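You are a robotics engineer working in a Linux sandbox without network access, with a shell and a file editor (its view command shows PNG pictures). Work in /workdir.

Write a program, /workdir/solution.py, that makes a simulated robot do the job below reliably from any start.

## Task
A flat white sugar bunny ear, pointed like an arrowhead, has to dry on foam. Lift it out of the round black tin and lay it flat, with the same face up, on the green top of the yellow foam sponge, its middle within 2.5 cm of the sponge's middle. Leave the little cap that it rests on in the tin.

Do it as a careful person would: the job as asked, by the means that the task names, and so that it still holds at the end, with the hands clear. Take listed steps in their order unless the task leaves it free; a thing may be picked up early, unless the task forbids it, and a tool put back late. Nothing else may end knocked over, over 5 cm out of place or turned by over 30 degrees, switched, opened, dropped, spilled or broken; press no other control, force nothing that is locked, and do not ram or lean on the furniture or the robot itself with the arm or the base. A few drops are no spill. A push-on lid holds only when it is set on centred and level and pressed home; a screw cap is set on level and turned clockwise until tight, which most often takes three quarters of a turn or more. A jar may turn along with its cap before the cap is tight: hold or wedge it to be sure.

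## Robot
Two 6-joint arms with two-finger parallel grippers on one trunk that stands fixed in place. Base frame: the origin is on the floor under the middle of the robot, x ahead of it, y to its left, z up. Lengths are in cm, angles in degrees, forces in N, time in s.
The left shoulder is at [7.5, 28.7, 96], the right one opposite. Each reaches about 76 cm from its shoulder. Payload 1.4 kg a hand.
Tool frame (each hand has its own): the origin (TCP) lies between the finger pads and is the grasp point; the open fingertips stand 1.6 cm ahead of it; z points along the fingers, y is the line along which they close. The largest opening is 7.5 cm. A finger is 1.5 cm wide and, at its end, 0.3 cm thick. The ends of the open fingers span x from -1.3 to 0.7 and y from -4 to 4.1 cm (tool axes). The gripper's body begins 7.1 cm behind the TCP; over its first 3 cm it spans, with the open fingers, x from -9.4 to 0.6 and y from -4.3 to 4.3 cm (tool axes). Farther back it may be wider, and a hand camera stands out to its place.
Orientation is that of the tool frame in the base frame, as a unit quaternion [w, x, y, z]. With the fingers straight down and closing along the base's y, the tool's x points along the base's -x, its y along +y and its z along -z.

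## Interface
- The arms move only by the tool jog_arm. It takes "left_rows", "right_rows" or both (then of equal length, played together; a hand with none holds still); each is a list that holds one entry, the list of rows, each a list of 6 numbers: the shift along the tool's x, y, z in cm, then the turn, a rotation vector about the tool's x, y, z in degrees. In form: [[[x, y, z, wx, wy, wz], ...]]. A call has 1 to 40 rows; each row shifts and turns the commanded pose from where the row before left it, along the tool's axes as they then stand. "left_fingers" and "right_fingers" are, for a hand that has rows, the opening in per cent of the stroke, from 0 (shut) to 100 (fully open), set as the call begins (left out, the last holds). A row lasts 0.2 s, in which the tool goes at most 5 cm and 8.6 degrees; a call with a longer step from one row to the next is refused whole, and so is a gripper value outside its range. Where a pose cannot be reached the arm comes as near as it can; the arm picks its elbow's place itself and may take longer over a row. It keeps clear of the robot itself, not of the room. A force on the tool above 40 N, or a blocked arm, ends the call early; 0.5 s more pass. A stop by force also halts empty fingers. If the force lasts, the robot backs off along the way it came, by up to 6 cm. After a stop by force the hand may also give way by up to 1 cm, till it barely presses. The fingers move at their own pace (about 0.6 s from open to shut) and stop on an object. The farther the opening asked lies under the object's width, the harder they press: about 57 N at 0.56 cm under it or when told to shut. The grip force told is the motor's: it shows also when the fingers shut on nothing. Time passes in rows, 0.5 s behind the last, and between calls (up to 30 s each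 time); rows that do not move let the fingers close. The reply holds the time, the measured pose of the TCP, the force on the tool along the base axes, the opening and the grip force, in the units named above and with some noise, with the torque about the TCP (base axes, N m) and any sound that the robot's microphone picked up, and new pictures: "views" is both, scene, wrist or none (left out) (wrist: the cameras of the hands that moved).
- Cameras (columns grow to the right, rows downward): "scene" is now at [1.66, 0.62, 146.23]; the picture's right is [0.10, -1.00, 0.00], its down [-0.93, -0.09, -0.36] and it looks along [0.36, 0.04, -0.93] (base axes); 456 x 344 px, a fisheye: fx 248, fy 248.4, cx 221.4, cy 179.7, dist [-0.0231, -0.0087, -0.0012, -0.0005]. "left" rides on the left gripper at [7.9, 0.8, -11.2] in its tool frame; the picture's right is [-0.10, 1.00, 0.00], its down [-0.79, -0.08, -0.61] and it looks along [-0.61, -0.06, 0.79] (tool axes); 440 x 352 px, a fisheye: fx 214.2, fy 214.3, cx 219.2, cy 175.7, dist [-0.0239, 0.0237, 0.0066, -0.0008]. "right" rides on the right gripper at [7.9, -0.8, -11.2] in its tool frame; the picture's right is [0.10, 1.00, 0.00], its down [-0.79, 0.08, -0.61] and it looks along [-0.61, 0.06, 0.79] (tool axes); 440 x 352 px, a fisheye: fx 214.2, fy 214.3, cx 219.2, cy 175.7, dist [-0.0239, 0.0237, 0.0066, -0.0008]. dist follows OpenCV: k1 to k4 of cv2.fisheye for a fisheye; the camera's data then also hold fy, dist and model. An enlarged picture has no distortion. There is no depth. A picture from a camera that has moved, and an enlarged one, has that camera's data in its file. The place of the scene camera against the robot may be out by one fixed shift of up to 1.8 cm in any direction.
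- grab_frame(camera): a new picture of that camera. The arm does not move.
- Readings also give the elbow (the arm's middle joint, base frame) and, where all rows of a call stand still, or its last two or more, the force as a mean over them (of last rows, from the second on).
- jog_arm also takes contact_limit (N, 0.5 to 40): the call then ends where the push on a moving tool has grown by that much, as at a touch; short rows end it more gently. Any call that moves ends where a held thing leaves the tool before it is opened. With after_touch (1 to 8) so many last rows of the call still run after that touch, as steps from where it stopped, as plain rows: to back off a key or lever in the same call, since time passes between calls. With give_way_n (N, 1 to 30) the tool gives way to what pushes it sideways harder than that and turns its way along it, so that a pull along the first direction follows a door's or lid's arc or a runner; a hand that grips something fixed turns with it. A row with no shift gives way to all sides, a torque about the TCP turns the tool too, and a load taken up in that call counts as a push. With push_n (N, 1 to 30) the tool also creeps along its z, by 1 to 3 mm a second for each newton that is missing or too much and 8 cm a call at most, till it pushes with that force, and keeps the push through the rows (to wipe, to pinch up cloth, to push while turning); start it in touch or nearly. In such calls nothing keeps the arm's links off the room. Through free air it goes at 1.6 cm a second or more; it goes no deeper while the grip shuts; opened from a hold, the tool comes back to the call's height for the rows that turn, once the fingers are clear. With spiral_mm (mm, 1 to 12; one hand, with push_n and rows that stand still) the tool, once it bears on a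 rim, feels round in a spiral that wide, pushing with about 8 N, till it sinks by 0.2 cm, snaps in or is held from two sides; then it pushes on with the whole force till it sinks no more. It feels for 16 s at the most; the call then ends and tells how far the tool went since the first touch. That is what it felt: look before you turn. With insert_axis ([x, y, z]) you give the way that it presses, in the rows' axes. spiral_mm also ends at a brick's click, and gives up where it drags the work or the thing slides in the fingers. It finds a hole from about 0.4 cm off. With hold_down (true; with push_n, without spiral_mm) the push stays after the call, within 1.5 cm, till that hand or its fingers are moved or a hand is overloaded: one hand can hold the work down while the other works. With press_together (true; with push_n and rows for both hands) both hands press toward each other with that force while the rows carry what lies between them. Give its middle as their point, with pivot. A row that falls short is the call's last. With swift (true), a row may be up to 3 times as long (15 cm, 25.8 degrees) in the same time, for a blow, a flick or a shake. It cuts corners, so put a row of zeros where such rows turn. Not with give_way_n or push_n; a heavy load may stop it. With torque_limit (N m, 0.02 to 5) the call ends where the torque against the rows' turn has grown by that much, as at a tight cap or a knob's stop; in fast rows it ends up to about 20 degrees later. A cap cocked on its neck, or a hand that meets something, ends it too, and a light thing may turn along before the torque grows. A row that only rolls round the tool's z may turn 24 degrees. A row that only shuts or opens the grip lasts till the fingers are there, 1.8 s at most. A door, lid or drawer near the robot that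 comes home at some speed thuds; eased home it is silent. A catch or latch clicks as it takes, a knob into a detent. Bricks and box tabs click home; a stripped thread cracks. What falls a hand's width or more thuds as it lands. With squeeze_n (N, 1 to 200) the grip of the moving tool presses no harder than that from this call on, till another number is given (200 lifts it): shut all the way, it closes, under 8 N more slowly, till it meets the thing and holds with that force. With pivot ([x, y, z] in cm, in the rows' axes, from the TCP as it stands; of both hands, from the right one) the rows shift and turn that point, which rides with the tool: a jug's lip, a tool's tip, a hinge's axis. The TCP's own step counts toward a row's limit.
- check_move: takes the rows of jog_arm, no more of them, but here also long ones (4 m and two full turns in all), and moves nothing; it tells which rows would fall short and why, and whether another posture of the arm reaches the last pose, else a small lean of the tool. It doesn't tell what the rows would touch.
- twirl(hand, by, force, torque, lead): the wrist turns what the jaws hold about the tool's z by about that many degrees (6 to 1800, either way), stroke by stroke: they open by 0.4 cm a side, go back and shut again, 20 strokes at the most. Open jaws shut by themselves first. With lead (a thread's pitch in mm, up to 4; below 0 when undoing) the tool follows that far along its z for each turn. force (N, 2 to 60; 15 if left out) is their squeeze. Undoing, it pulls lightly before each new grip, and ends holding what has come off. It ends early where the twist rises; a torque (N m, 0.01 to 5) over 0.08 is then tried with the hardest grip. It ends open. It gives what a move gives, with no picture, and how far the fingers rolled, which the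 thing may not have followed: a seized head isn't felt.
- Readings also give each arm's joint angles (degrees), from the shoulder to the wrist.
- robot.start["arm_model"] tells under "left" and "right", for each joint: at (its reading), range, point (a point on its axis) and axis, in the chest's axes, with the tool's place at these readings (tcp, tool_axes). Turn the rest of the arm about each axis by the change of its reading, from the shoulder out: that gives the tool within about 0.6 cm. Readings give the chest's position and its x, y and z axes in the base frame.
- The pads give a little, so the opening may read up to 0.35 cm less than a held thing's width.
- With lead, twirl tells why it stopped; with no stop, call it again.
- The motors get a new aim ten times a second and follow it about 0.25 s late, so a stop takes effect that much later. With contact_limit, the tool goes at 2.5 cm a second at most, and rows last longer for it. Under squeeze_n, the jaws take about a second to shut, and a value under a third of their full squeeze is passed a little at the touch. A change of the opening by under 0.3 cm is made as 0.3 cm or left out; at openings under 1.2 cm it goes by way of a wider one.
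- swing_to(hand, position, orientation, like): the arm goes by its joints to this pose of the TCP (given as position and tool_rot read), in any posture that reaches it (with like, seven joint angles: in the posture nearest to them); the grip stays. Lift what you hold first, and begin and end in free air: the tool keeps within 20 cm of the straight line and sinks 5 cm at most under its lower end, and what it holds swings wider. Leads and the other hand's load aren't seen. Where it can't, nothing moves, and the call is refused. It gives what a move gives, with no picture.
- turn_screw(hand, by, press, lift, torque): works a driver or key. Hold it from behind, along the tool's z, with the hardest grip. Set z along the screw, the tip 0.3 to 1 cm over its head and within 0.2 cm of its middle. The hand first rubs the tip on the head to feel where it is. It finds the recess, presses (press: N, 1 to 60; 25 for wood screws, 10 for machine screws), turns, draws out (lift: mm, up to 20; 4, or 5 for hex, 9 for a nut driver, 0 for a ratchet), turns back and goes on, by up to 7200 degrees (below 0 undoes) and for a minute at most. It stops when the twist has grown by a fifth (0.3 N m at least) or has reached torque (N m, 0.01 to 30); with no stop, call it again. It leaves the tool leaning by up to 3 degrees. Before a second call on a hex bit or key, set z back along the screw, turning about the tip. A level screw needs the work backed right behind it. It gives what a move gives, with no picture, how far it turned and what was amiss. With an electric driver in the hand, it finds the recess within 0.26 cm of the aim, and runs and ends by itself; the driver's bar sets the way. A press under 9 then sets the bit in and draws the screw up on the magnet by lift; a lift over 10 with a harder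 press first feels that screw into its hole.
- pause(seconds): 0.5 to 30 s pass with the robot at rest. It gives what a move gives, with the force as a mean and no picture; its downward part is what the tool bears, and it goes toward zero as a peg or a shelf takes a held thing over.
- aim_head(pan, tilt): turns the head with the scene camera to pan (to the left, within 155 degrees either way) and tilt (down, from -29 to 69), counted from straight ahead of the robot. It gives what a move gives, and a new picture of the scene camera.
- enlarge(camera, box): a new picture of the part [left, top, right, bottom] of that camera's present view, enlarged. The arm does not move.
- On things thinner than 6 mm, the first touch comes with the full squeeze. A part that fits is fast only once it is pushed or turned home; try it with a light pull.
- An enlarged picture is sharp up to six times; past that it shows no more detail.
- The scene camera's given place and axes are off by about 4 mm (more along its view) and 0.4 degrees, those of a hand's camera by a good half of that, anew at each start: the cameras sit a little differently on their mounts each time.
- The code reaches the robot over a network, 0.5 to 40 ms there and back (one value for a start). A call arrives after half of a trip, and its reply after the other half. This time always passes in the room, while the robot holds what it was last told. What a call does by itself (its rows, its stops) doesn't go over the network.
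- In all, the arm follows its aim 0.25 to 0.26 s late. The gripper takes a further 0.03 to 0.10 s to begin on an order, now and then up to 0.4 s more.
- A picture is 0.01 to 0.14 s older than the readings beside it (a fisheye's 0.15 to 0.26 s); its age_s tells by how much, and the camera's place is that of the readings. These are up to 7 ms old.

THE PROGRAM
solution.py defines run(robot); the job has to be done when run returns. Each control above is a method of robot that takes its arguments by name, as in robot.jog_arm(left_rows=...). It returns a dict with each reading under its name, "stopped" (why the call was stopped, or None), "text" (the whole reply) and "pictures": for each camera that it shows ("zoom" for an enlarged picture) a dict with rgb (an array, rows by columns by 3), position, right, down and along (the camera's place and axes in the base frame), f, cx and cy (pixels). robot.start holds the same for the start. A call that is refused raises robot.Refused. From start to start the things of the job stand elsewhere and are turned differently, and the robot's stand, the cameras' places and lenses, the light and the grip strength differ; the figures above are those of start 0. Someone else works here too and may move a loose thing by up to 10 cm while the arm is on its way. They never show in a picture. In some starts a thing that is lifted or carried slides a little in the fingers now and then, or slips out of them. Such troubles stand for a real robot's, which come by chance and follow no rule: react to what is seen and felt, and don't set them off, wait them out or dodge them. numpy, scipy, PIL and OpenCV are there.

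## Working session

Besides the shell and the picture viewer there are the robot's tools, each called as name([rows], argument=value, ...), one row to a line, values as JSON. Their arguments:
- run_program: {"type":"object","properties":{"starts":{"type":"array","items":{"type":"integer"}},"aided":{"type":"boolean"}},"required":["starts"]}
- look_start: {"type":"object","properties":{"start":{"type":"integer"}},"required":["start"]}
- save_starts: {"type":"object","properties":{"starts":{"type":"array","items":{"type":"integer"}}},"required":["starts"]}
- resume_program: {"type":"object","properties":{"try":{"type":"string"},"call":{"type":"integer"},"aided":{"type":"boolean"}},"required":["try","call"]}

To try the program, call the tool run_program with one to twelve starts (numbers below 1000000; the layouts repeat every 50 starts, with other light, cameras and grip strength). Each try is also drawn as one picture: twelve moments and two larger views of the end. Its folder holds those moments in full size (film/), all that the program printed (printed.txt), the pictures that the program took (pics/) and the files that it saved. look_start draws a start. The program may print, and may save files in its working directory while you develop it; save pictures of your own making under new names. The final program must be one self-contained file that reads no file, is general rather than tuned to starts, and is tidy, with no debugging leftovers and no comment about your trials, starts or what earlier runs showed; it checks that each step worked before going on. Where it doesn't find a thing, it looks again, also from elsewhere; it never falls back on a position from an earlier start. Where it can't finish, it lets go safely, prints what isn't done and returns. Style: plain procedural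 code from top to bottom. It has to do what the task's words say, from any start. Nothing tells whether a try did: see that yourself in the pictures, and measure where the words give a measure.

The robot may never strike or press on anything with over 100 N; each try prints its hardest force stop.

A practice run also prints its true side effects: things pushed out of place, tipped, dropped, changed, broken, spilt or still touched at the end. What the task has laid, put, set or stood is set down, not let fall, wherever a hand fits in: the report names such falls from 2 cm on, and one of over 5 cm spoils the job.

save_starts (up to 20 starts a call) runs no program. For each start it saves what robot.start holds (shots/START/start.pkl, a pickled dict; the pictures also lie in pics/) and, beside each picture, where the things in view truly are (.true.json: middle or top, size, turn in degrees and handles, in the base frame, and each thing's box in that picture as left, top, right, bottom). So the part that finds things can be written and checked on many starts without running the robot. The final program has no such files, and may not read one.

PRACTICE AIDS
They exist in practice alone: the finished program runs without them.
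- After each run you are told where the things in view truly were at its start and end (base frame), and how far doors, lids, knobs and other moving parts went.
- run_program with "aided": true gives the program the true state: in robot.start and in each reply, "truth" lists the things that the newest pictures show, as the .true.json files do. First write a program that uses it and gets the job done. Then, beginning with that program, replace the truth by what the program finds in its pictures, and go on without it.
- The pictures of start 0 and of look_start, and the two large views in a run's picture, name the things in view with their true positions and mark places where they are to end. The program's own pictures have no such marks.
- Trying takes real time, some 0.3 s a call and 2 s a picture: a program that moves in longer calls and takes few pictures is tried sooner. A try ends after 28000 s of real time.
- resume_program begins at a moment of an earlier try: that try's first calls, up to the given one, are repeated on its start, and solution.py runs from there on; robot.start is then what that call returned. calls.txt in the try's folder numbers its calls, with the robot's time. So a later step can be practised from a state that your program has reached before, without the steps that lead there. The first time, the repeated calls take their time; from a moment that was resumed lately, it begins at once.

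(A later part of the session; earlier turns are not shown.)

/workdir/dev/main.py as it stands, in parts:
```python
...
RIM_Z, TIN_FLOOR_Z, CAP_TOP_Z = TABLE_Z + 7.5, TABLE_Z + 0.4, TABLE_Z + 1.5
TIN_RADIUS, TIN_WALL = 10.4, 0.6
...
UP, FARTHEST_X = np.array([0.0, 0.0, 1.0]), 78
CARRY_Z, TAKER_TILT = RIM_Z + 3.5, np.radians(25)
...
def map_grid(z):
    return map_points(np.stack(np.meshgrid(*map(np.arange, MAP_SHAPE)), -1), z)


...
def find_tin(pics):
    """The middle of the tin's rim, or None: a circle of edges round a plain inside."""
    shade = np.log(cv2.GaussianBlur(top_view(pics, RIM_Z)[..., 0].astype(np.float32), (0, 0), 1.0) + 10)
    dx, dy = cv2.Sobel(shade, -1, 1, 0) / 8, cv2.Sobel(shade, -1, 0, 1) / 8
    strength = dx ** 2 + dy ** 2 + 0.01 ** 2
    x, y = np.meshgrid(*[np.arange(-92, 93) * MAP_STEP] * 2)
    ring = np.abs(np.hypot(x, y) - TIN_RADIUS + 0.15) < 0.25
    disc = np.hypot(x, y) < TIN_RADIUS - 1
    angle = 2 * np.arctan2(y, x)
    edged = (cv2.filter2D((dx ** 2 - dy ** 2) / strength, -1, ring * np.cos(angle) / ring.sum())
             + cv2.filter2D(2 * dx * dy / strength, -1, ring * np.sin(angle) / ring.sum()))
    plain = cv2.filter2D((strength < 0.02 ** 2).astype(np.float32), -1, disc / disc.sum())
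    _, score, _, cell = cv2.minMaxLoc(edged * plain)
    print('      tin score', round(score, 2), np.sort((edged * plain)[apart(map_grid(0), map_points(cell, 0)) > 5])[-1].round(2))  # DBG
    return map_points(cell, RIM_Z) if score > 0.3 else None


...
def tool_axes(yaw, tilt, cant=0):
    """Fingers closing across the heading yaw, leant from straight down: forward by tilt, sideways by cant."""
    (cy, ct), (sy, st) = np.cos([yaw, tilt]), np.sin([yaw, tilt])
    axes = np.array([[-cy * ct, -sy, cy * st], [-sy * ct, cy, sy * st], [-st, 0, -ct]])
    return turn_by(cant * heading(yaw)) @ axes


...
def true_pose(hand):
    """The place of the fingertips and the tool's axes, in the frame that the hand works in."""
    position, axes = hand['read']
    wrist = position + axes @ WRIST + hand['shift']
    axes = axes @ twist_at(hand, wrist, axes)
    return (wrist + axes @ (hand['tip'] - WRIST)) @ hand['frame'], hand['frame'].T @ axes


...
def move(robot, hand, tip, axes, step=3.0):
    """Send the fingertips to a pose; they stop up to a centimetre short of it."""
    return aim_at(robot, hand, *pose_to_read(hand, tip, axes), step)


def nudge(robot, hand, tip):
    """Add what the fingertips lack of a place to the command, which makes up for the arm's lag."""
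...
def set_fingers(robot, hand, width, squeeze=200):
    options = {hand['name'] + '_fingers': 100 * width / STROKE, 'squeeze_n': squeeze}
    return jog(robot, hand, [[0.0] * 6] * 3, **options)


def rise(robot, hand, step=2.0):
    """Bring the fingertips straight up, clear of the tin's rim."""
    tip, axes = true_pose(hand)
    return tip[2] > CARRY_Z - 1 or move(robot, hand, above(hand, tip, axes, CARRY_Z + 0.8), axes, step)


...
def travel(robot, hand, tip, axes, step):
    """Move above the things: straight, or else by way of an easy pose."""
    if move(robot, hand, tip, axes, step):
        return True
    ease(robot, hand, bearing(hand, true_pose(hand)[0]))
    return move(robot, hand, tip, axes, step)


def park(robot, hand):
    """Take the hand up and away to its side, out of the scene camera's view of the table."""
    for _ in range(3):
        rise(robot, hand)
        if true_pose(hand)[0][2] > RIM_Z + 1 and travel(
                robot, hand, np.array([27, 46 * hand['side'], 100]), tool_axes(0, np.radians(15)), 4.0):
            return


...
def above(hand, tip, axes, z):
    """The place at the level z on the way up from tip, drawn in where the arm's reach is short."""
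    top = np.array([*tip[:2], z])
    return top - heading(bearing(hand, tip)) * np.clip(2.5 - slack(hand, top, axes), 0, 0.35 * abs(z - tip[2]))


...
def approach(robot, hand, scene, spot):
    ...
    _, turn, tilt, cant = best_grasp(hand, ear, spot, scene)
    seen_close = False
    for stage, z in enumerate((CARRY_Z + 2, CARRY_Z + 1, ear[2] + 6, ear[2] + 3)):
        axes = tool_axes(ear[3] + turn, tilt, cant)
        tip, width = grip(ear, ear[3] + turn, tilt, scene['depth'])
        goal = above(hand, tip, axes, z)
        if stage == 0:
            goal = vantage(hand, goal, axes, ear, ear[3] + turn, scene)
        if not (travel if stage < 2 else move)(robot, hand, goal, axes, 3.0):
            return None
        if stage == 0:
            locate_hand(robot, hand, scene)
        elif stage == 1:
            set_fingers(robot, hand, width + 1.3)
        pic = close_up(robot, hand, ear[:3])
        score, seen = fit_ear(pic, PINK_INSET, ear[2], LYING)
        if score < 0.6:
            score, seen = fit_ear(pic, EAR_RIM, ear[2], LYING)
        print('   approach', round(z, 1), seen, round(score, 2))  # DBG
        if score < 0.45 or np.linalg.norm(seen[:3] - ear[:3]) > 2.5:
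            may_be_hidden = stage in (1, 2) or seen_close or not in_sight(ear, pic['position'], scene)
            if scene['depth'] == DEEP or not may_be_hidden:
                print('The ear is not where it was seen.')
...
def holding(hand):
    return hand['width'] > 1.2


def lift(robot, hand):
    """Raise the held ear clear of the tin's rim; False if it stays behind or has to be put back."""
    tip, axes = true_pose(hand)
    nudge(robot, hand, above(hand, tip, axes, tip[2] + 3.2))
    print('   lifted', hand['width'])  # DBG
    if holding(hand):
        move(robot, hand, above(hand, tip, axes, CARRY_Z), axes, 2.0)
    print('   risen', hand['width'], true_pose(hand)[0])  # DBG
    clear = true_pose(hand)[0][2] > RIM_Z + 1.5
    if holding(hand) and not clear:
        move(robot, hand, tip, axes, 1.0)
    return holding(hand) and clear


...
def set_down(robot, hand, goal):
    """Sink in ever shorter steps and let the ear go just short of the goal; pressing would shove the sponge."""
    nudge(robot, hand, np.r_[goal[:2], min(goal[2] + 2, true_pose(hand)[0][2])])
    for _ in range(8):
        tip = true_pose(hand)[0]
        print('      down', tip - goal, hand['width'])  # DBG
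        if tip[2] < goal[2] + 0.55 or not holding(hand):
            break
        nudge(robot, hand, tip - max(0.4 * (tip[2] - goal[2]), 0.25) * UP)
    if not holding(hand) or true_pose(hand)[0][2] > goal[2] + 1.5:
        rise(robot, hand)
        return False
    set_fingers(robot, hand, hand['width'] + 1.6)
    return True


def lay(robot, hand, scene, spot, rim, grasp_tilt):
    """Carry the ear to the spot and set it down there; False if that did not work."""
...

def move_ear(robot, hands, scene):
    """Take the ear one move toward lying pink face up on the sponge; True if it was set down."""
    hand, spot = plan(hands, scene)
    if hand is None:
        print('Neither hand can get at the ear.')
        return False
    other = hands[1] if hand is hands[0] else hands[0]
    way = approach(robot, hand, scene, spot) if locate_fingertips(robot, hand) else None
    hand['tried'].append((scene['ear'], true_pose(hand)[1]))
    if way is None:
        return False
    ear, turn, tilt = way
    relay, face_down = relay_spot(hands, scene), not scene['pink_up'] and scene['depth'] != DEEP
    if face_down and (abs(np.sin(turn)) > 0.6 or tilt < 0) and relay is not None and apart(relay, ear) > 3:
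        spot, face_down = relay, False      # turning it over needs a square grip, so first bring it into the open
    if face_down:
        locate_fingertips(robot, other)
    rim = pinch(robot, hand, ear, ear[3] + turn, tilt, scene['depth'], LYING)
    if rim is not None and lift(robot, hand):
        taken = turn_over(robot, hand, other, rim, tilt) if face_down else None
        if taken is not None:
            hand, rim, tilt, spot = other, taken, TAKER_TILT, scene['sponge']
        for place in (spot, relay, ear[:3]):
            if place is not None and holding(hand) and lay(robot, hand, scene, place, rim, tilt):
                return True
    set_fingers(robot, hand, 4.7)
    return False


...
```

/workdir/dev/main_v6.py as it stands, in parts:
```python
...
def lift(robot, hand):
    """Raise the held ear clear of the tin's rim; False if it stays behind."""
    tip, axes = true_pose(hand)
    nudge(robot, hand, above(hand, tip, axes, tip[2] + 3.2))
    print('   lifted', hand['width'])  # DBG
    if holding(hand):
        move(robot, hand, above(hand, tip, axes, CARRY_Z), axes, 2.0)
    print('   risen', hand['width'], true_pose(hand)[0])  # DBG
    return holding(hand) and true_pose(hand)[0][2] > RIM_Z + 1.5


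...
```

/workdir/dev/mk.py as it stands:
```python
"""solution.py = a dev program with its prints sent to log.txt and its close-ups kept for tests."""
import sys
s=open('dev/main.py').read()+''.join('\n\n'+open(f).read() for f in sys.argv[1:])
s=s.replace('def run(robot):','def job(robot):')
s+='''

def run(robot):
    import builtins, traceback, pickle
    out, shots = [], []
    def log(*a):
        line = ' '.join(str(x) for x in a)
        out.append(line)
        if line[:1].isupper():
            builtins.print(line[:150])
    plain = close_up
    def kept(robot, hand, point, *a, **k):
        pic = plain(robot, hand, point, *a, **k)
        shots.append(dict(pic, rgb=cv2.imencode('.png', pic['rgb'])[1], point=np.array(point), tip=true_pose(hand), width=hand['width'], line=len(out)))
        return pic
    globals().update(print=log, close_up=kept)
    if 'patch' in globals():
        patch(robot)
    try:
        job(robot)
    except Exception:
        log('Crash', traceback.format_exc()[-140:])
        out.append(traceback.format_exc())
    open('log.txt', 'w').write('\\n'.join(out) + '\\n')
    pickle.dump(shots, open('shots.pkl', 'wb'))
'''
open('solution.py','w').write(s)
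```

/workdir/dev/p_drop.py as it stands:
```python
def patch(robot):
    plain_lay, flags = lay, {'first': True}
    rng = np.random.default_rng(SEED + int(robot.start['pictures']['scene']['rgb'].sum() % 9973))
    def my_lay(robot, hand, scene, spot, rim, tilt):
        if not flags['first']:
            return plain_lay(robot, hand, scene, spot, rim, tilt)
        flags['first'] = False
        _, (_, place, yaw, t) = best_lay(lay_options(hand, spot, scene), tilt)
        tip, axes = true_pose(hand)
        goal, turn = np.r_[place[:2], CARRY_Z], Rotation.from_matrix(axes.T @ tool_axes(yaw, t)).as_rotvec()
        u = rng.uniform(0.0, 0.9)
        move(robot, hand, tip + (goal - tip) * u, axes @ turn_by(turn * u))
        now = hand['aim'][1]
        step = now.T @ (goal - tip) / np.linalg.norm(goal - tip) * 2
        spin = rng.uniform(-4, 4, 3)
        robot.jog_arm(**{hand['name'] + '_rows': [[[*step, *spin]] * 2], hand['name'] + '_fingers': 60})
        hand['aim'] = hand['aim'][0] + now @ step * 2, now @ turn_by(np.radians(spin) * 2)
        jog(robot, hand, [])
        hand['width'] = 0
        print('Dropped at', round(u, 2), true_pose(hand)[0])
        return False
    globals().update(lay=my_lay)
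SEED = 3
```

View /workdir/runs/058_start615/film.png

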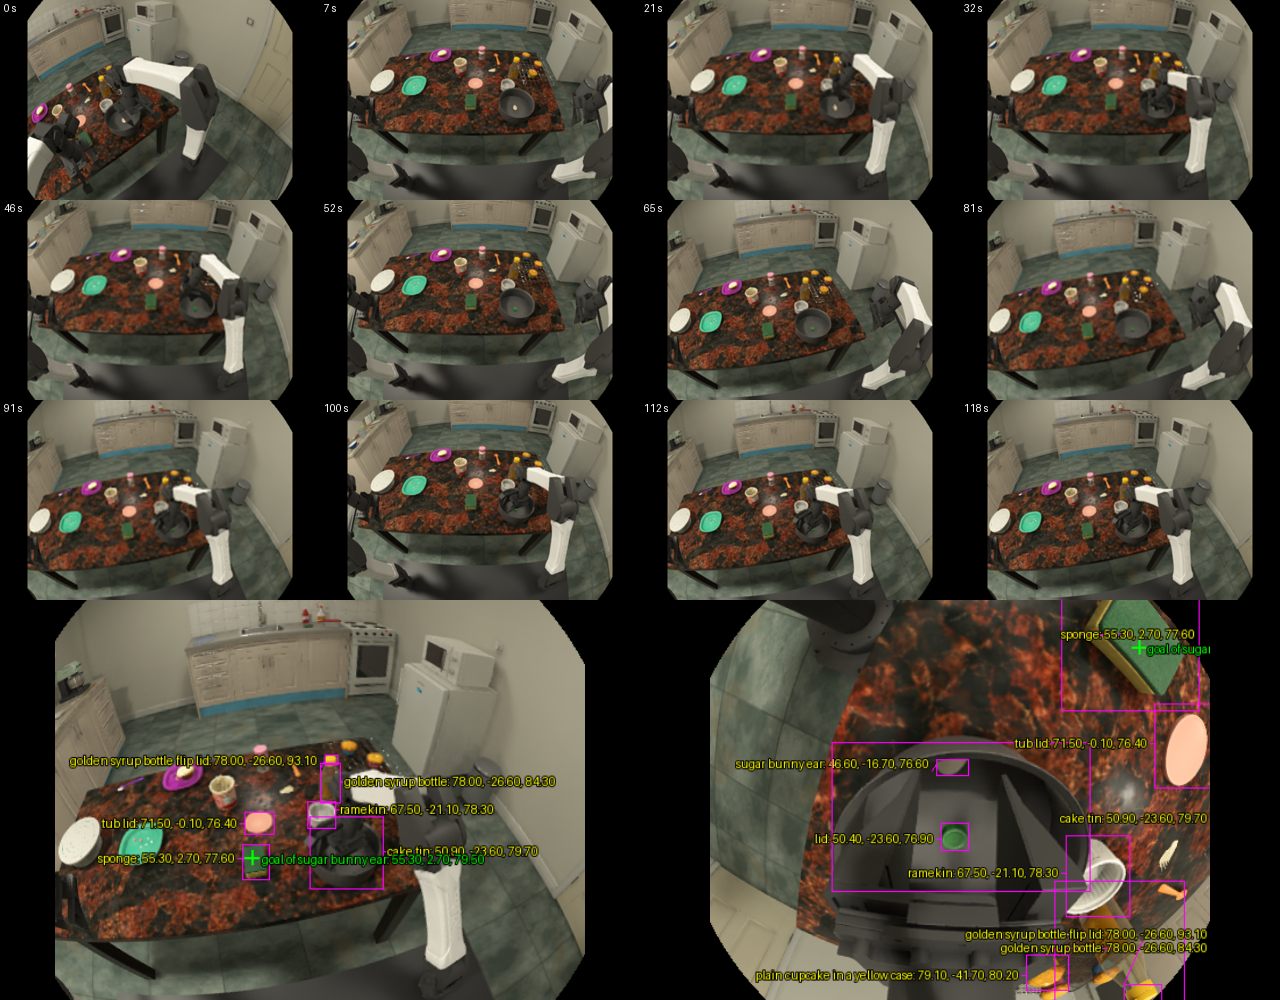

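```bash
cd /workdir; grep "tin score" runs/058_start615/log.txt; cat runs/05[4-8]*/log.txt | grep "tin score" | awk '{print $3}' | sort -n | uniq -c | head -8 | tr '\n' ';'; echo; cat runs/058*/log.txt | grep lead | awk '{printf "%.1f\n",$2}' | sort -n | uniq -c | tail -18 | tr '\n' ';'; echo; grep -v "tin score\|located\|lead\|pink\|ear scores" runs/058_start910/log.txt | sed -n '/Dropped/,$p' | cut -c1-130 | head -90
```

```text
      tin score 0.56 0.19
      tin score 0.56 0.18
      tin score 0.57 0.19
      tin score 0.55 0.22
      tin score 0.34 0.2
      tin score 0.34 0.16
      tin score 0.23 0.18
      1 0.23;      2 0.34;      1 0.42;      1 0.43;      3 0.44;      2 0.45;      4 0.46;      5 0.47;
     20 0.6;     35 0.7;     42 0.8;     16 0.9;     13 1.0;     11 1.1;      6 1.2;      6 1.3;      5 1.4;      2 1.5;      4 1.6;      3 1.8;      1 1.9;      1 2.0;      1 2.1;      1 2.2;      1 2.5;      1 3.7;
Dropped at 0.42 [49.41 -0.28 86.67]
   scene tin [ 51.44 -13.64  83.5 ] sponge [48.45  9.35 79.2   1.04] ear None None
   scene tin [ 51.56 -13.52  83.5 ] sponge [48.5   9.53 79.2   1.04] ear None None
   scene tin [ 51.32 -13.76  83.5 ] sponge [48.41  9.19 79.2   1.03] ear None None
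   plan [48.41  9.19 79.2   1.03] [  inf 24.18]
   approach 89.0 [51.11 -6.18 76.41  6.42  0.    0.  ] 0.72
   grasp right 22.79 [270. -20.   0.] slack 5.1
   approach 88.0 [51.12 -6.12 76.22  6.41  0.    0.01] 0.64
   approach 82.4 [51.06 -6.08 76.66  6.41 -0.    0.16] 0.92
   approach 79.4 [51.16 -6.21 76.47  6.41 -0.    0.18] 0.79
      see None 0 w 4.79 tip-ear [-0.    1.01  1.92]
      see None 0 w 4.79 tip-ear [0.01 0.93 0.71]
      see None 0 w 4.79 tip-ear [0.03 0.96 0.52]
      see None 0 w 4.79 tip-ear [-0.02  1.01  0.51]
      see None 0 w 4.79 tip-ear [-0.06  1.06  0.49]
      feel [-0.09  1.15  0.48]
      feel [-0.11  1.18  0.48]
      see None 0 w 3.38 tip-ear [-0.18  1.21  0.5 ]
   lifted 3.38
   risen 3.4 [50.48 -5.08 86.13]
   scene tin [ 51.44 -13.64  83.5 ] sponge [48.44  9.37 79.2   1.03] ear None None
   scene tin [ 51.56 -13.52  83.5 ] sponge [48.51  9.52 79.2   1.04] ear None None
   scene tin [ 51.32 -13.76  83.5 ] sponge [48.43  9.19 79.2   1.03] ear None None
   plan [48.43  9.19 79.2   1.03] [  inf 30.23]
   plan [58.16  1.6  76.  ] [  inf 64.07]
   approach 89.0 [50.4  -5.61 77.5   6.42 -0.01  0.07] 0.94
   grasp right 31.85 [82. 40.  0.] slack 7.9
   approach 88.0 [50.93 -5.98 76.39  6.44 -0.02  0.07] 1.0
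   approach 82.4 None 0
   approach 79.4 None 0
The ear is not where it was seen.
   scene tin [ 51.44 -13.64  83.5 ] sponge [48.44  9.38 79.2   1.04] ear None None
   scene tin [ 51.56 -13.52  83.5 ] sponge [48.51  9.5  79.2   1.04] ear None None
   scene tin [ 51.32 -13.76  83.5 ] sponge [48.44  9.2  79.2   1.03] ear None None
   plan [48.44  9.2  79.2   1.03] [  inf 36.41]
   plan [58.16  1.6  76.  ] [  inf 70.96]
   approach 89.0 [50.95 -6.1  76.47  6.4  -0.    0.  ] 0.69
   grasp right 32.18 [270. -20.   0.] slack 4.7
   approach 88.0 [50.93 -5.93 76.46  6.4   0.    0.  ] 0.74
   approach 82.4 [50.96 -6.04 76.1   6.41 -0.    0.1 ] 0.78
   approach 79.4 [50.93 -6.   76.68  6.41  0.    0.16] 0.81
      see None 0 w 4.7 tip-ear [0.02 0.88 1.8 ]
      see None 0 w 4.7 tip-ear [-0.05  0.88  0.76]
      see None 0 w 4.7 tip-ear [-0.07  0.9   0.54]
      see None 0 w 4.7 tip-ear [-0.08  0.93  0.53]
      see None 0 w 4.72 tip-ear [-0.08  0.99  0.52]
      feel [-0.08  1.1   0.5 ]
      feel [-0.08  1.11  0.5 ]
      see None 0 w 3.38 tip-ear [-0.08  1.26  0.49]
   lifted 3.38
   risen 3.38 [50.41 -4.98 86.13]
   scene tin [ 51.44 -13.52  83.5 ] sponge [48.43  9.37 79.2   1.04] ear None None
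   scene tin [ 51.56 -13.4   83.5 ] sponge [48.49  9.53 79.2   1.04] ear None None
   scene tin [ 51.32 -13.76  83.5 ] sponge [48.42  9.21 79.2   1.03] ear None None
   plan [48.42  9.21 79.2   1.03] [  inf 48.16]
   plan [58.16  1.6  76.  ] [  inf 82.17]
   approach 89.0 [49.81 -5.64 77.51  6.4  -0.01  0.08] 1.0
   grasp right 48.54 [90.  37.5  0. ] slack 6.4
   approach 88.0 [50.53 -6.05 76.39  6.4  -0.01  0.08] 1.0
   approach 82.4 [ 51.11 -10.46  80.2    2.18  -0.38   0.04] 0.97
   approach 79.4 [ 51.07 -10.38  79.09   2.15  -0.29   0.01] 0.99
The ear is not where it was seen.
   scene tin [ 51.44 -13.52  83.5 ] sponge [48.41  9.39 79.2   1.03] ear None None
   scene tin [ 51.56 -13.52  83.5 ] sponge [48.52  9.51 79.2   1.04] ear None None
   scene tin [ 51.44 -13.76  83.5 ] sponge [48.43  9.22 79.2   1.04] ear None None
   plan [48.43  9.22 79.2   1.04] [ inf 51.5]
   plan [58.16  1.6  76.  ] [  inf 86.14]
   approach 89.0 [50.59 -6.23 76.1   6.39  0.    0.01] 0.74
   grasp right 44.11 [270. -20.   0.] slack 4.6
   approach 88.0 [50.61 -6.19 76.6   6.39  0.    0.1 ] 0.83
   approach 82.4 [50.56 -6.05 76.36  6.39 -0.    0.13] 0.9
   approach 79.4 None 0
      see None 0 w 4.68 tip-ear [-0.02  0.91  1.78]
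      see None 0 w 4.68 tip-ear [-0.12  0.92  0.77]
      see None 0 w 4.68 tip-ear [-0.13  0.94  0.75]
      see None 0 w 4.7 tip-ear [-0.15  1.06  0.71]
      see None 0 w 4.7 tip-ear [-0.16  1.07  0.71]
      feel [-0.19  1.19  0.67]
Something holds the right hand up.
      feel [-0.19  1.19  0.67]
      see None 0 w 3.38 tip-ear [-0.23  1.24  0.66]
   lifted 3.38
   risen 3.38 [49.78 -5.17 86.02]
   scene tin [ 51.44 -13.52  83.5 ] sponge [48.4   9.39 79.2   1.04] ear None None
   scene tin [ 51.56 -13.4   83.5 ] sponge [48.52  9.52 79.2   1.04] ear None None
   scene tin [ 51.44 -13.76  83.5 ] sponge [48.42  9.2  79.2   1.04] ear [51.49 -6.18 76.4   6.45  0.    0.  ] False
   plan [48.42  9.2  79.2   1.04] [  inf 67.23]
   plan [58.16  1.6  76.  ] [   inf 101.54]
   approach 89.0 [50.64 -5.65 77.29  6.38 -0.01  0.08] 1.0
   grasp right 65.65 [82.  37.5  0. ] slack 7.5
```

```bash
cd /workdir; python - <<'E'
s=open('dev/main.py').read()
def rep(a,b):
    global s
    assert s.count(a)==1,(s.count(a),a)
    s=s.replace(a,b)
rep('''    for _ in range(3):
        rise(robot, hand)
        if true_pose(hand)[0][2] > RIM_Z + 1 and travel(
                robot, hand, np.array([27, 46 * hand['side'], 100]), tool_axes(0, np.radians(15)), 4.0):
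            return
''','''    for _ in range(4):
        rise(robot, hand)
        there = true_pose(hand)[0][2] > RIM_Z + 1 and travel(
            robot, hand, np.array([27, 46 * hand['side'], 100]), tool_axes(0, np.radians(15)), 4.0)
        print('      parked', there, hand['aim'][0] - hand['read'][0])  # DBG
        if there and np.linalg.norm(hand['aim'][0] - hand['read'][0]) < 1.8:
            return
        hand['aim'] = hand['read']      # the command is not where it was thought to be, so start from the hand
''')
rep('''        if not (travel if stage < 2 else move)(robot, hand, goal, axes, 3.0):
            return None
''','''        if not (travel if stage < 2 else move)(robot, hand, goal, axes, 3.0):
            return None
        print('      arrived', true_pose(hand)[0] - goal)  # DBG
        if stage >= 2 and true_pose(hand)[0][2] > z + 2:
            print('Something holds the', hand['name'], 'hand up.')
            return None
''')
rep('''    """Raise the held ear clear of the tin's rim; False if it stays behind or has to be put back."""''',
    '''    """Raise the held ear clear of the tin's rim; False if it stays behind or does not get that high."""''')
rep('''    clear = true_pose(hand)[0][2] > RIM_Z + 1.5
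    if holding(hand) and not clear:
        move(robot, hand, tip, axes, 1.0)
    return holding(hand) and clear
''','''    return holding(hand) and true_pose(hand)[0][2] > RIM_Z + 1.5
''')
rep('''def move_ear(robot, hands, scene):''','''def put_back(robot, hand, tip, axes):
    """Return the held ear to the pose that it was taken from."""
    if true_pose(hand)[0][2] > RIM_Z + 1.5:
        travel(robot, hand, above(hand, tip, axes, CARRY_Z), axes, 2.5)
    move(robot, hand, above(hand, tip, axes, tip[2] + 2.5), axes, 2.0)
    set_down(robot, hand, tip)


def move_ear(robot, hands, scene):''')
rep('''    if rim is not None and lift(robot, hand):
''','''    taken_from = true_pose(hand)
    if rim is not None and lift(robot, hand):
''')
rep('''        for place in (spot, relay, ear[:3]):
            if place is not None and holding(hand) and lay(robot, hand, scene, place, rim, tilt):
                return True
    set_fingers(robot, hand, 4.7)
''','''        for place in (spot, relay if spot is scene['sponge'] else scene['sponge']):
            if place is not None and holding(hand) and lay(robot, hand, scene, place, rim, tilt):
                return True
    if rim is not None and holding(hand):
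        print('The ear cannot be carried on and is put back.')
        put_back(robot, hand, *taken_from)
    set_fingers(robot, hand, 4.7)
''')
rep('''    _, score, _, cell = cv2.minMaxLoc(edged * plain)
''','''    near = map_grid(RIM_Z)[..., 0] < FARTHEST_X - TIN_RADIUS
    _, score, _, cell = cv2.minMaxLoc(edged * plain * near)
''')
open('dev/main.py','w').write(s)
E
cat > dev/p_back.py <<'E'
def patch(robot):
    plain_lay, flags = lay, {'n': 0}
    def my_lay(robot, hand, scene, spot, rim, tilt):
        flags['n'] += 1
        return False if flags['n'] <= 2 else plain_lay(robot, hand, scene, spot, rim, tilt)
    globals().update(lay=my_lay)
E
python dev/mk.py dev/p_back.py
```

```text
(no output)
```

run_program(starts=[1001,1005,1008,1017,1026,1028])

```text
start 1001: the program ran to its end; ended at 124 s after 98 calls; force stops 0; side effects: none; picture: runs/059_start1001/film.png
truly, at the start (base frame, cm): sugar bunny ear middle [46.0, -14.2, 77.7], turned 0.0 degrees; sponge middle [47.8, 19.2, 77.6]; cake tin middle [46.0, -14.2, 79.7], turned -90.0 degrees; lid middle [46.0, -14.2, 76.9], turned -90.0 degrees
truly, at the end (base frame, cm): sugar bunny ear middle [47.5, 19.3, 79.4], turned 74.0 degrees; sponge middle [47.8, 19.2, 77.6]; cake tin middle [46.0, -14.2, 79.7], turned -90.0 degrees; lid middle [44.6, -14.0, 76.9], turned -96.0 degrees
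truly, parts that move: golden syrup bottle flip lid turns from 0 (shut) to 150 (open) degrees: -0 at the start, -0 to -0 on the way, -0 at the end; turntable platter turns from 0 (shut) to 360 (open) degrees: 0 at the start, 0 to 0 on the way, 0 at the end
The ear cannot be carried on and is put back.
Something holds the right hand up.
Something holds the right hand up.
Done: the ear lies pink face up on the sponge, 0.2 cm from its middle.

start 1005: the program ran to its end; ended at 138 s after 106 calls; force stops 0; side effects: none; picture: runs/059_start1005/film.png
truly, at the start (base frame, cm): sugar bunny ear middle [55.5, -12.0, 77.7], turned 0.0 degrees; sponge middle [50.3, 22.9, 77.6]; cake tin middle [55.5, -12.0, 79.7], turned -90.0 degrees
truly, at the end (base frame, cm): sugar bunny ear middle [50.3, 23.1, 79.4], turned 126.0 degrees; sponge middle [50.2, 22.8, 77.6]
truly, parts that move: golden syrup bottle flip lid turns from 0 (shut) to 150 (open) degrees: -0 at the start, -0 to -0 on the way, -0 at the end
The ear cannot be carried on and is put back.
Something holds the right hand up.
Something holds the right hand up.
Something holds the right hand up.
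Done: the ear lies pink face up on the sponge, 0.5 cm from its middle.

start 1008: the program ran to its end; ended at 184 s after 119 calls; force stops 0; side effects: ear tipped; ear was dropped, not set down; ear doesn't lie flat; picture: runs/059_start1008/film.png
truly, at the start (base frame, cm): sugar bunny ear middle [51.0, -2.5, 77.7], turned 0.0 degrees; sponge middle [53.5, 23.0, 77.6]; cake tin middle [51.0, -2.5, 79.7], turned -90.0 degrees; lid middle [51.0, -2.5, 76.9], turned -90.0 degrees; tub lid middle [71.5, 21.0, 76.4], turned -90.0 degrees
truly, at the end (base frame, cm): sugar bunny ear middle [53.8, 22.5, 80.2], turned 92.0 degrees; sponge middle [53.5, 23.0, 77.6]
truly, parts that move: golden syrup bottle flip lid turns from 0 (shut) to 150 (open) degrees: -0 at the start, -0 to -0 on the way, -0 at the end
The ear cannot be carried on and is put back.
Something holds the left hand up.
The left hand stopped early: stopped in row 4 (left hand): the held thing left the tool; the commanded pose is now the measured one
The left hand stopped early: out of reach
Not done: the ear, the tin or the sponge could not be found.

start 1017: the program ran to its end; ended at 118 s after 87 calls; force stops 0; side effects: none; picture: runs/059_start1017/film.png
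truly, at the start (base frame, cm): sugar bunny ear middle [45.2, -7.0, 77.7], turned 0.0 degrees; sponge middle [50.4, 27.9, 77.6]; cake tin middle [45.2, -7.0, 79.7], turned -90.0 degrees; lid middle [45.2, -7.0, 76.9], turned -90.0 degrees; tub lid middle [65.7, 16.5, 76.4], turned -90.0 degrees
truly, at the end (base frame, cm): sugar bunny ear middle [50.1, 27.9, 79.4], turned 79.0 degrees; sponge middle [50.4, 27.9, 77.6]
truly, parts that move: golden syrup bottle flip lid turns from 0 (shut) to 150 (open) degrees: -0 at the start, -0 to -0 on the way, -0 at the end
The ear cannot be carried on and is put back.
Done: the ear lies pink face up on the sponge, 0.2 cm from its middle.

start 1026: the program ran to its end; ended at 173 s after 131 calls; force stops 0; side effects: none; picture: runs/059_start1026/film.png
truly, at the start (base frame, cm): sugar bunny ear middle [56.0, -8.8, 77.7], turned 0.0 degrees; sponge middle [60.7, 9.9, 77.6]; cake tin middle [56.0, -8.8, 79.7], turned -90.0 degrees
truly, at the end (base frame, cm): sugar bunny ear middle [60.4, 9.8, 79.4], turned -24.0 degrees; sponge middle [60.7, 9.9, 77.6]
truly, parts that move: golden syrup bottle flip lid turns from 0 (shut) to 150 (open) degrees: -0 at the start, -0 to -0 on the way, -0 at the end
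The ear cannot be carried on and is put back.
Something holds the right hand up.
Something holds the right hand up.
Something holds the right hand up.
The right hand stopped early: stopped in row 11 (right hand): the held thing left the tool; the commanded pose is now the measured one
Done: the ear lies pink face up on the sponge, 0.1 cm from its middle.

start 1028: the program ran to its end; ended at 116 s after 89 calls; force stops 0; side effects: none; picture: runs/059_start1028/film.png
truly, at the start (base frame, cm): sugar bunny ear middle [51.0, -23.5, 77.7], turned 0.0 degrees; sponge middle [57.1, 5.5, 77.6]; cake tin middle [51.0, -23.5, 79.7], turned -90.0 degrees; lid middle [51.0, -23.5, 76.9], turned -90.0 degrees
truly, at the end (base frame, cm): sugar bunny ear middle [56.9, 5.3, 79.4], turned 124.0 degrees; sponge middle [57.1, 5.5, 77.6]; cake tin middle [51.0, -23.5, 79.7], turned -90.0 degrees; lid middle [50.2, -23.5, 76.9], turned -91.0 degrees
truly, parts that move: golden syrup bottle flip lid turns from 0 (shut) to 150 (open) degrees: -0 at the start, -0 to -0 on the way, -0 at the end
The ear cannot be carried on and is put back.
Done: the ear lies pink face up on the sponge, 0.1 cm from its middle.
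```

```bash
cd /workdir; for s in 1001 1008 1026; do echo == $s; grep -v "tin score\|located\|pink\|ear scores\|parked\|arrived" runs/059_start$s/log.txt | sed -n '/lifted/,$p' | cut -c1-120 | head -34; done; cat runs/059*/log.txt | grep arrived | tr -d '[]' | awk '{printf "%.1f\n",$4}' | sort -n | uniq -c | tr '\n' ';'; echo;  cat runs/059*/log.txt | grep parked | tr -d '[]' | awk '{printf "%.1f\n",sqrt($3*$3+$4*$4+$5*$5)}' | sort -n | uniq -c | tr '\n' ';'
```

```text
== 1001
   lifted 3.4
   risen 3.4 [ 45.38 -15.83  86.26]
The ear cannot be carried on and is put back.
         lead 0.66 1.18
      down [0.07 0.02 1.96] 3.4
         lead 0.55 0.78
      down [ 0.03 -0.04  1.21] 3.4
         lead 0.59 0.48
      down [0.1  0.01 0.95] 3.4
         lead 0.8 0.38
      down [0.1  0.02 0.94] 3.4
         lead 1.17 0.37
      down [0.11 0.01 0.93] 3.4
         lead 1.53 0.37
      down [0.11 0.02 0.92] 3.4
         lead 1.89 0.37
      down [0.11 0.02 0.91] 3.4
         lead 2.25 0.36
Something holds the right hand up.
      down [0.11 0.02 0.91] 3.4
         lead 2.25 0.36
Something holds the right hand up.
   scene tin [ 45.8  -15.32  83.5 ] sponge [47.77 17.78 79.2   2.86] ear [ 45.08 -15.08  77.5    5.9    0.     0.  ] Tru
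   plan [47.77 17.78 79.2   2.86] [3.11 3.64]
      tips left 0 68 [ 0.49 -0.    2.09]
   approach 89.0 [ 45.12 -15.26  77.35   5.89   0.     0.  ] 1.0
   grasp left 3.36 [270.   22.5  10. ] slack 2.1
   approach 88.0 [ 45.06 -15.1   77.57   5.89   0.     0.  ] 1.0
   approach 83.5 [ 45.03 -15.17  77.48   5.89   0.     0.  ] 1.0
   approach 80.5 [ 45.08 -15.09  77.55   5.89   0.     0.  ] 1.0
         lead 0.57 2.94
      see [ 45.04 -15.21  77.51   5.89   0.     0.  ] 1.0 w 4.8 tip-ear [0.38 0.28 0.91]
         lead 0.48 0.43
      see [ 45.11 -15.23  77.57   5.89   0.    -0.  ] 1.0 w 4.8 tip-ear [ 0.02  0.49 -0.02]
== 1008
   lifted 3.39
   risen 3.39 [47.66 -1.55 85.9 ]
The ear cannot be carried on and is put back.
         lead 0.35 0.85
      down [-0.12  0.04  1.91] 3.39
         lead 0.2 0.77
      down [ 0.11 -0.12  1.64] 3.39
         lead 0.69 0.66
      down [ 0.3  -0.22  1.16] 3.39
         lead 0.87 0.47
      down [ 0.34 -0.26  0.94] 3.39
         lead 1.11 0.38
      down [ 0.4  -0.29  0.91] 3.39
         lead 1.46 0.36
      down [ 0.41 -0.31  0.9 ] 3.39
         lead 1.82 0.36
      down [ 0.41 -0.31  0.87] 3.39
         lead 2.15 0.35
      down [ 0.39 -0.31  0.85] 3.39
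         lead 2.48 0.34
Something holds the left hand up.
   scene tin [49.16 -2.96 83.5 ] sponge [51.67 22.27 79.2   1.28] ear [49.45 -3.26 77.5   6.39  0.    0.  ] True
   plan [51.67 22.27 79.2   1.28] [4.88 5.88]
   approach 89.0 [49.53 -3.31 77.49  6.39 -0.   -0.  ] 1.0
   grasp left 4.89 [270.  20.   5.] slack 2.8
   approach 88.0 [49.56 -3.2  77.48  6.4  -0.   -0.  ] 1.0
   approach 83.5 [49.5  -3.24 77.46  6.4   0.   -0.  ] 1.0
   approach 80.5 [49.48 -3.23 77.5   6.4   0.   -0.  ] 1.0
         lead 0.89 3.1
      see [49.4  -3.34 77.5   6.4   0.   -0.  ] 1.0 w 4.68 tip-ear [-0.2   0.66  0.39]
         lead 0.39 0.12
      see [49.38 -3.32 77.5   6.4   0.   -0.  ] 1.0 w 4.68 tip-ear [0.04 0.49 0.44]
         lead 0.46 0.53
      see [49.4  -3.31 77.5   6.4   0.   -0.  ] 1.0 w 4.68 tip-ear [0.21 0.38 0.23]
== 1026
   lifted 3.39
   risen 3.39 [52.41 -9.74 86.26]
The ear cannot be carried on and is put back.
         lead 0.97 1.49
      down [0.12 0.09 1.88] 3.39
         lead 0.84 0.75
      down [0.06 0.11 1.12] 3.39
         lead 0.83 0.45
      down [0.22 0.17 1.1 ] 3.39
         lead 1.25 0.44
      down [0.28 0.17 1.08] 3.39
         lead 1.67 0.43
      down [0.28 0.18 1.06] 3.39
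         lead 2.08 0.42
      down [0.49 0.24 1.05] 3.39
         lead 2.48 0.42
Something holds the right hand up.
      down [0.49 0.24 1.05] 3.39
         lead 2.48 0.42
Something holds the right hand up.
      down [0.49 0.24 1.05] 3.39
         lead 2.48 0.42
Something holds the right hand up.
   scene tin [54.44 -8.36 83.5 ] sponge [58.99 10.38 79.2   1.89] ear [54.75 -8.34 77.5   6.25  0.    0.  ] True
   plan [58.99 10.38 79.2   1.89] [18.98 10.65]
   approach 89.0 [54.8  -8.22 77.4   6.23 -0.    0.  ] 1.0
   grasp right 10.37 [ 90.   22.5 -10. ] slack 2.8
   approach 88.0 [54.89 -8.56 77.48  6.22 -0.    0.  ] 1.0
   approach 83.5 [54.79 -8.32 77.51  6.22 -0.    0.01] 1.0
   approach 80.5 [54.86 -8.34 77.49  6.22 -0.    0.01] 1.0
         lead 0.71 2.93
      see [54.7  -8.29 77.46  6.21  0.    0.01] 1.0 w 4.69 tip-ear [-0.02 -0.51  1.  ]
         lead 0.84 1.09
      see [54.71 -8.27 77.44  6.21  0.    0.01] 1.0 w 4.69 tip-ear [ 0.09 -0.54  0.02]
      1 0.0;      2 0.2;      5 0.3;      5 0.4;      9 0.5;     14 0.6;      9 0.7;      8 0.8;      3 0.9;
      2 0.0;      6 0.1;     10 0.2;      9 0.3;      8 0.4;      3 0.5;      1 0.6;      2 0.7;
```

```bash
cd /workdir; grep -v "tin score\|pink\|parked\|arrived\|lead" runs/059_start1008/log.txt | tail -42 | cut -c1-230; echo; grep -v "tin score\|pink\|parked\|arrived\|lead\|located" runs/059_start1026/log.txt | grep -B12 -A3 "held thing" | cut -c1-200 | head -24
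```

```text
   approach 89.0 [49.53 -3.31 77.49  6.39 -0.   -0.  ] 1.0
   grasp left 4.89 [270.  20.   5.] slack 2.8
   approach 88.0 [49.56 -3.2  77.48  6.4  -0.   -0.  ] 1.0
   approach 83.5 [49.5  -3.24 77.46  6.4   0.   -0.  ] 1.0
   approach 80.5 [49.48 -3.23 77.5   6.4   0.   -0.  ] 1.0
      see [49.4  -3.34 77.5   6.4   0.   -0.  ] 1.0 w 4.68 tip-ear [-0.2   0.66  0.39]
      see [49.38 -3.32 77.5   6.4   0.   -0.  ] 1.0 w 4.68 tip-ear [0.04 0.49 0.44]
      see [49.4  -3.31 77.5   6.4   0.   -0.  ] 1.0 w 4.68 tip-ear [0.21 0.38 0.23]
      see [49.38 -3.36 77.51  6.4   0.   -0.  ] 1.0 w 4.68 tip-ear [ 0.03  0.49 -0.65]
      see [49.23 -3.42 77.51  6.4  -0.   -0.  ] 1.0 w 3.39 tip-ear [ 0.04  0.45 -0.82]
   lifted 3.39
   risen 3.39 [47.6  -1.69 85.82]
   lay 0.13 [51.67 22.27 79.2 ] [-9.59 20.  ]
      located left 778 [-1.24 -1.4  -0.31] [-0.92  0.79  1.46] tip [51.61 22.21 86.69]
      sponge [51.62 22.35 79.2   1.27] w 3.31
   lay 0.12 [51.67 22.27 79.2 ] [-9.59 20.  ]
The left hand stopped early: stopped in row 4 (left hand): the held thing left the tool; the commanded pose is now the measured one
       ['t: 106.4', "left joints allow a turn about the tool's z of: [120.0, -120.0]", 'stopped in row 4 (left hand): the held thing left the tool; the commanded pose is now the measured one'] [7.9, 40.4, 0.0, 81.8, 36.4, 88.3, -0
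      located left 675 [-1.22 -1.25  0.02] [-0.84  0.66  1.44] tip [51.57 22.39 82.72]
      sponge [51.5  22.42 79.2   1.28] w 3.28
   lay 0.12 [51.67 22.27 79.2 ] [-9.59 20.  ]
      ear scores [0.56 0.53 0.32 0.53 0.71 0.71]
   scene tin [49.16 -2.96 83.5 ] sponge [51.67 22.27 79.2   1.28] ear None None
      ear scores [0.49 0.68 0.33 0.44 0.65 0.61]
   scene tin [49.28 -3.2  83.5 ] sponge [51.65 22.05 79.2   1.28] ear None None
      ear scores [0.51 0.47 0.35 0.51 0.65 0.57]
   scene tin [49.16 -3.08 83.5 ] sponge [51.69 22.36 79.2   1.28] ear None None
      located left 353 [-1.22 -0.96 -0.4 ] [-0.57  0.82  1.04] tip [27.01 45.85 99.44]
      located left 574 [-1.2  -0.9  -0.41] [-1.51  0.71  1.27] tip [53.44  3.18 92.53]
      ear scores [0.   0.68]
      located left 364 [-1.35 -1.18 -0.53] [-1.28  1.33  1.63] tip [43.4  -8.04 90.71]
      ear scores [0.   0.71]
The left hand stopped early: out of reach
       ['t: 156.8', 'left hand out of reach, approached as far as the arm can: row 5 (row 5: joint 6 at its end (1 is at the shoulder); short by 1.0 cm and 4.0 degrees)', "left joints allow a turn about the tool's z of: [0.0, -240
      located left 594 [-1.43 -1.33 -0.4 ] [-0.86  0.97  1.58] tip [56.76 13.86 92.49]
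      ear scores [0.32 0.49]
      located right 80 [-1.63 -0.93  0.01] [-2.75  1.52  0.62] tip [ 26.76 -45.83 100.04]
      located right 106 [-0.33 -1.51 -0.28] [-1.93  2.47 -0.7 ] tip [45.24  1.5  91.68]
      ear scores [0.   0.36]
      located right 211 [-1.19 -1.14 -0.22] [-1.48  2.54 -0.07] tip [52.26 -8.71 92.16]
      ear scores [0 0]
Not done: the ear, the tin or the sponge could not be found.

   approach 89.0 [54.8  -8.22 77.4   6.23 -0.    0.  ] 1.0
   grasp right 10.37 [ 90.   22.5 -10. ] slack 2.8
   approach 88.0 [54.89 -8.56 77.48  6.22 -0.    0.  ] 1.0
   approach 83.5 [54.79 -8.32 77.51  6.22 -0.    0.01] 1.0
   approach 80.5 [54.86 -8.34 77.49  6.22 -0.    0.01] 1.0
      see [54.7  -8.29 77.46  6.21  0.    0.01] 1.0 w 4.69 tip-ear [-0.02 -0.51  1.  ]
      see [54.71 -8.27 77.44  6.21  0.    0.01] 1.0 w 4.69 tip-ear [ 0.09 -0.54  0.02]
      see [54.7  -8.27 77.44  6.2   0.    0.01] 1.0 w 4.69 tip-ear [ 0.05 -0.55 -0.51]
      see [54.72 -8.22 77.42  6.23  0.    0.01] 1.0 w 3.32 tip-ear [ 0.1  -0.63 -0.56]
   lifted 3.34
   risen 3.34 [53.12 -9.54 85.97]
   lay 7.49 [58.99 10.38 79.2 ] [22.3 53. ]
The right hand stopped early: stopped in row 11 (right hand): the held thing left the tool; the commanded pose is now the measured one
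       ['t: 87.1', "right joints allow a turn about the tool's z of: [130.0, -100.0]", 'stopped in row 11 (right hand): the held thing left the tool; the commanded pose is now the measured one'] [31.0
      ear scores [0.44 0.38 0.71 0.65 0.58 1.  ]
   scene tin [54.44 -8.12 83.5 ] sponge [58.99 10.38 79.2   1.89] ear [40.17 27.23 76.    5.31  0.    0.  ] True
   plan [58.99 10.38 79.2   1.89] [1.27  inf]
```

```bash
cd /workdir; python - <<'E'
s=open('dev/main.py').read()
def rep(a,b):
    global s
    assert s.count(a)==1,(s.count(a),a)
    s=s.replace(a,b)
rep('''        if tip[2] < goal[2] + 0.55 or not holding(hand):
            break
        nudge(robot, hand, tip - max(0.4 * (tip[2] - goal[2]), 0.25) * UP)
''','''        gap = tip[2] - goal[2]
        if gap < 0.55 or not holding(hand) or not nudge(robot, hand, tip - max(0.4 * gap, 0.25) * UP):
            break
''')
open('dev/main.py','w').write(s)
E
python dev/mk.py dev/p_drop.py
```

```text
(no output)
```

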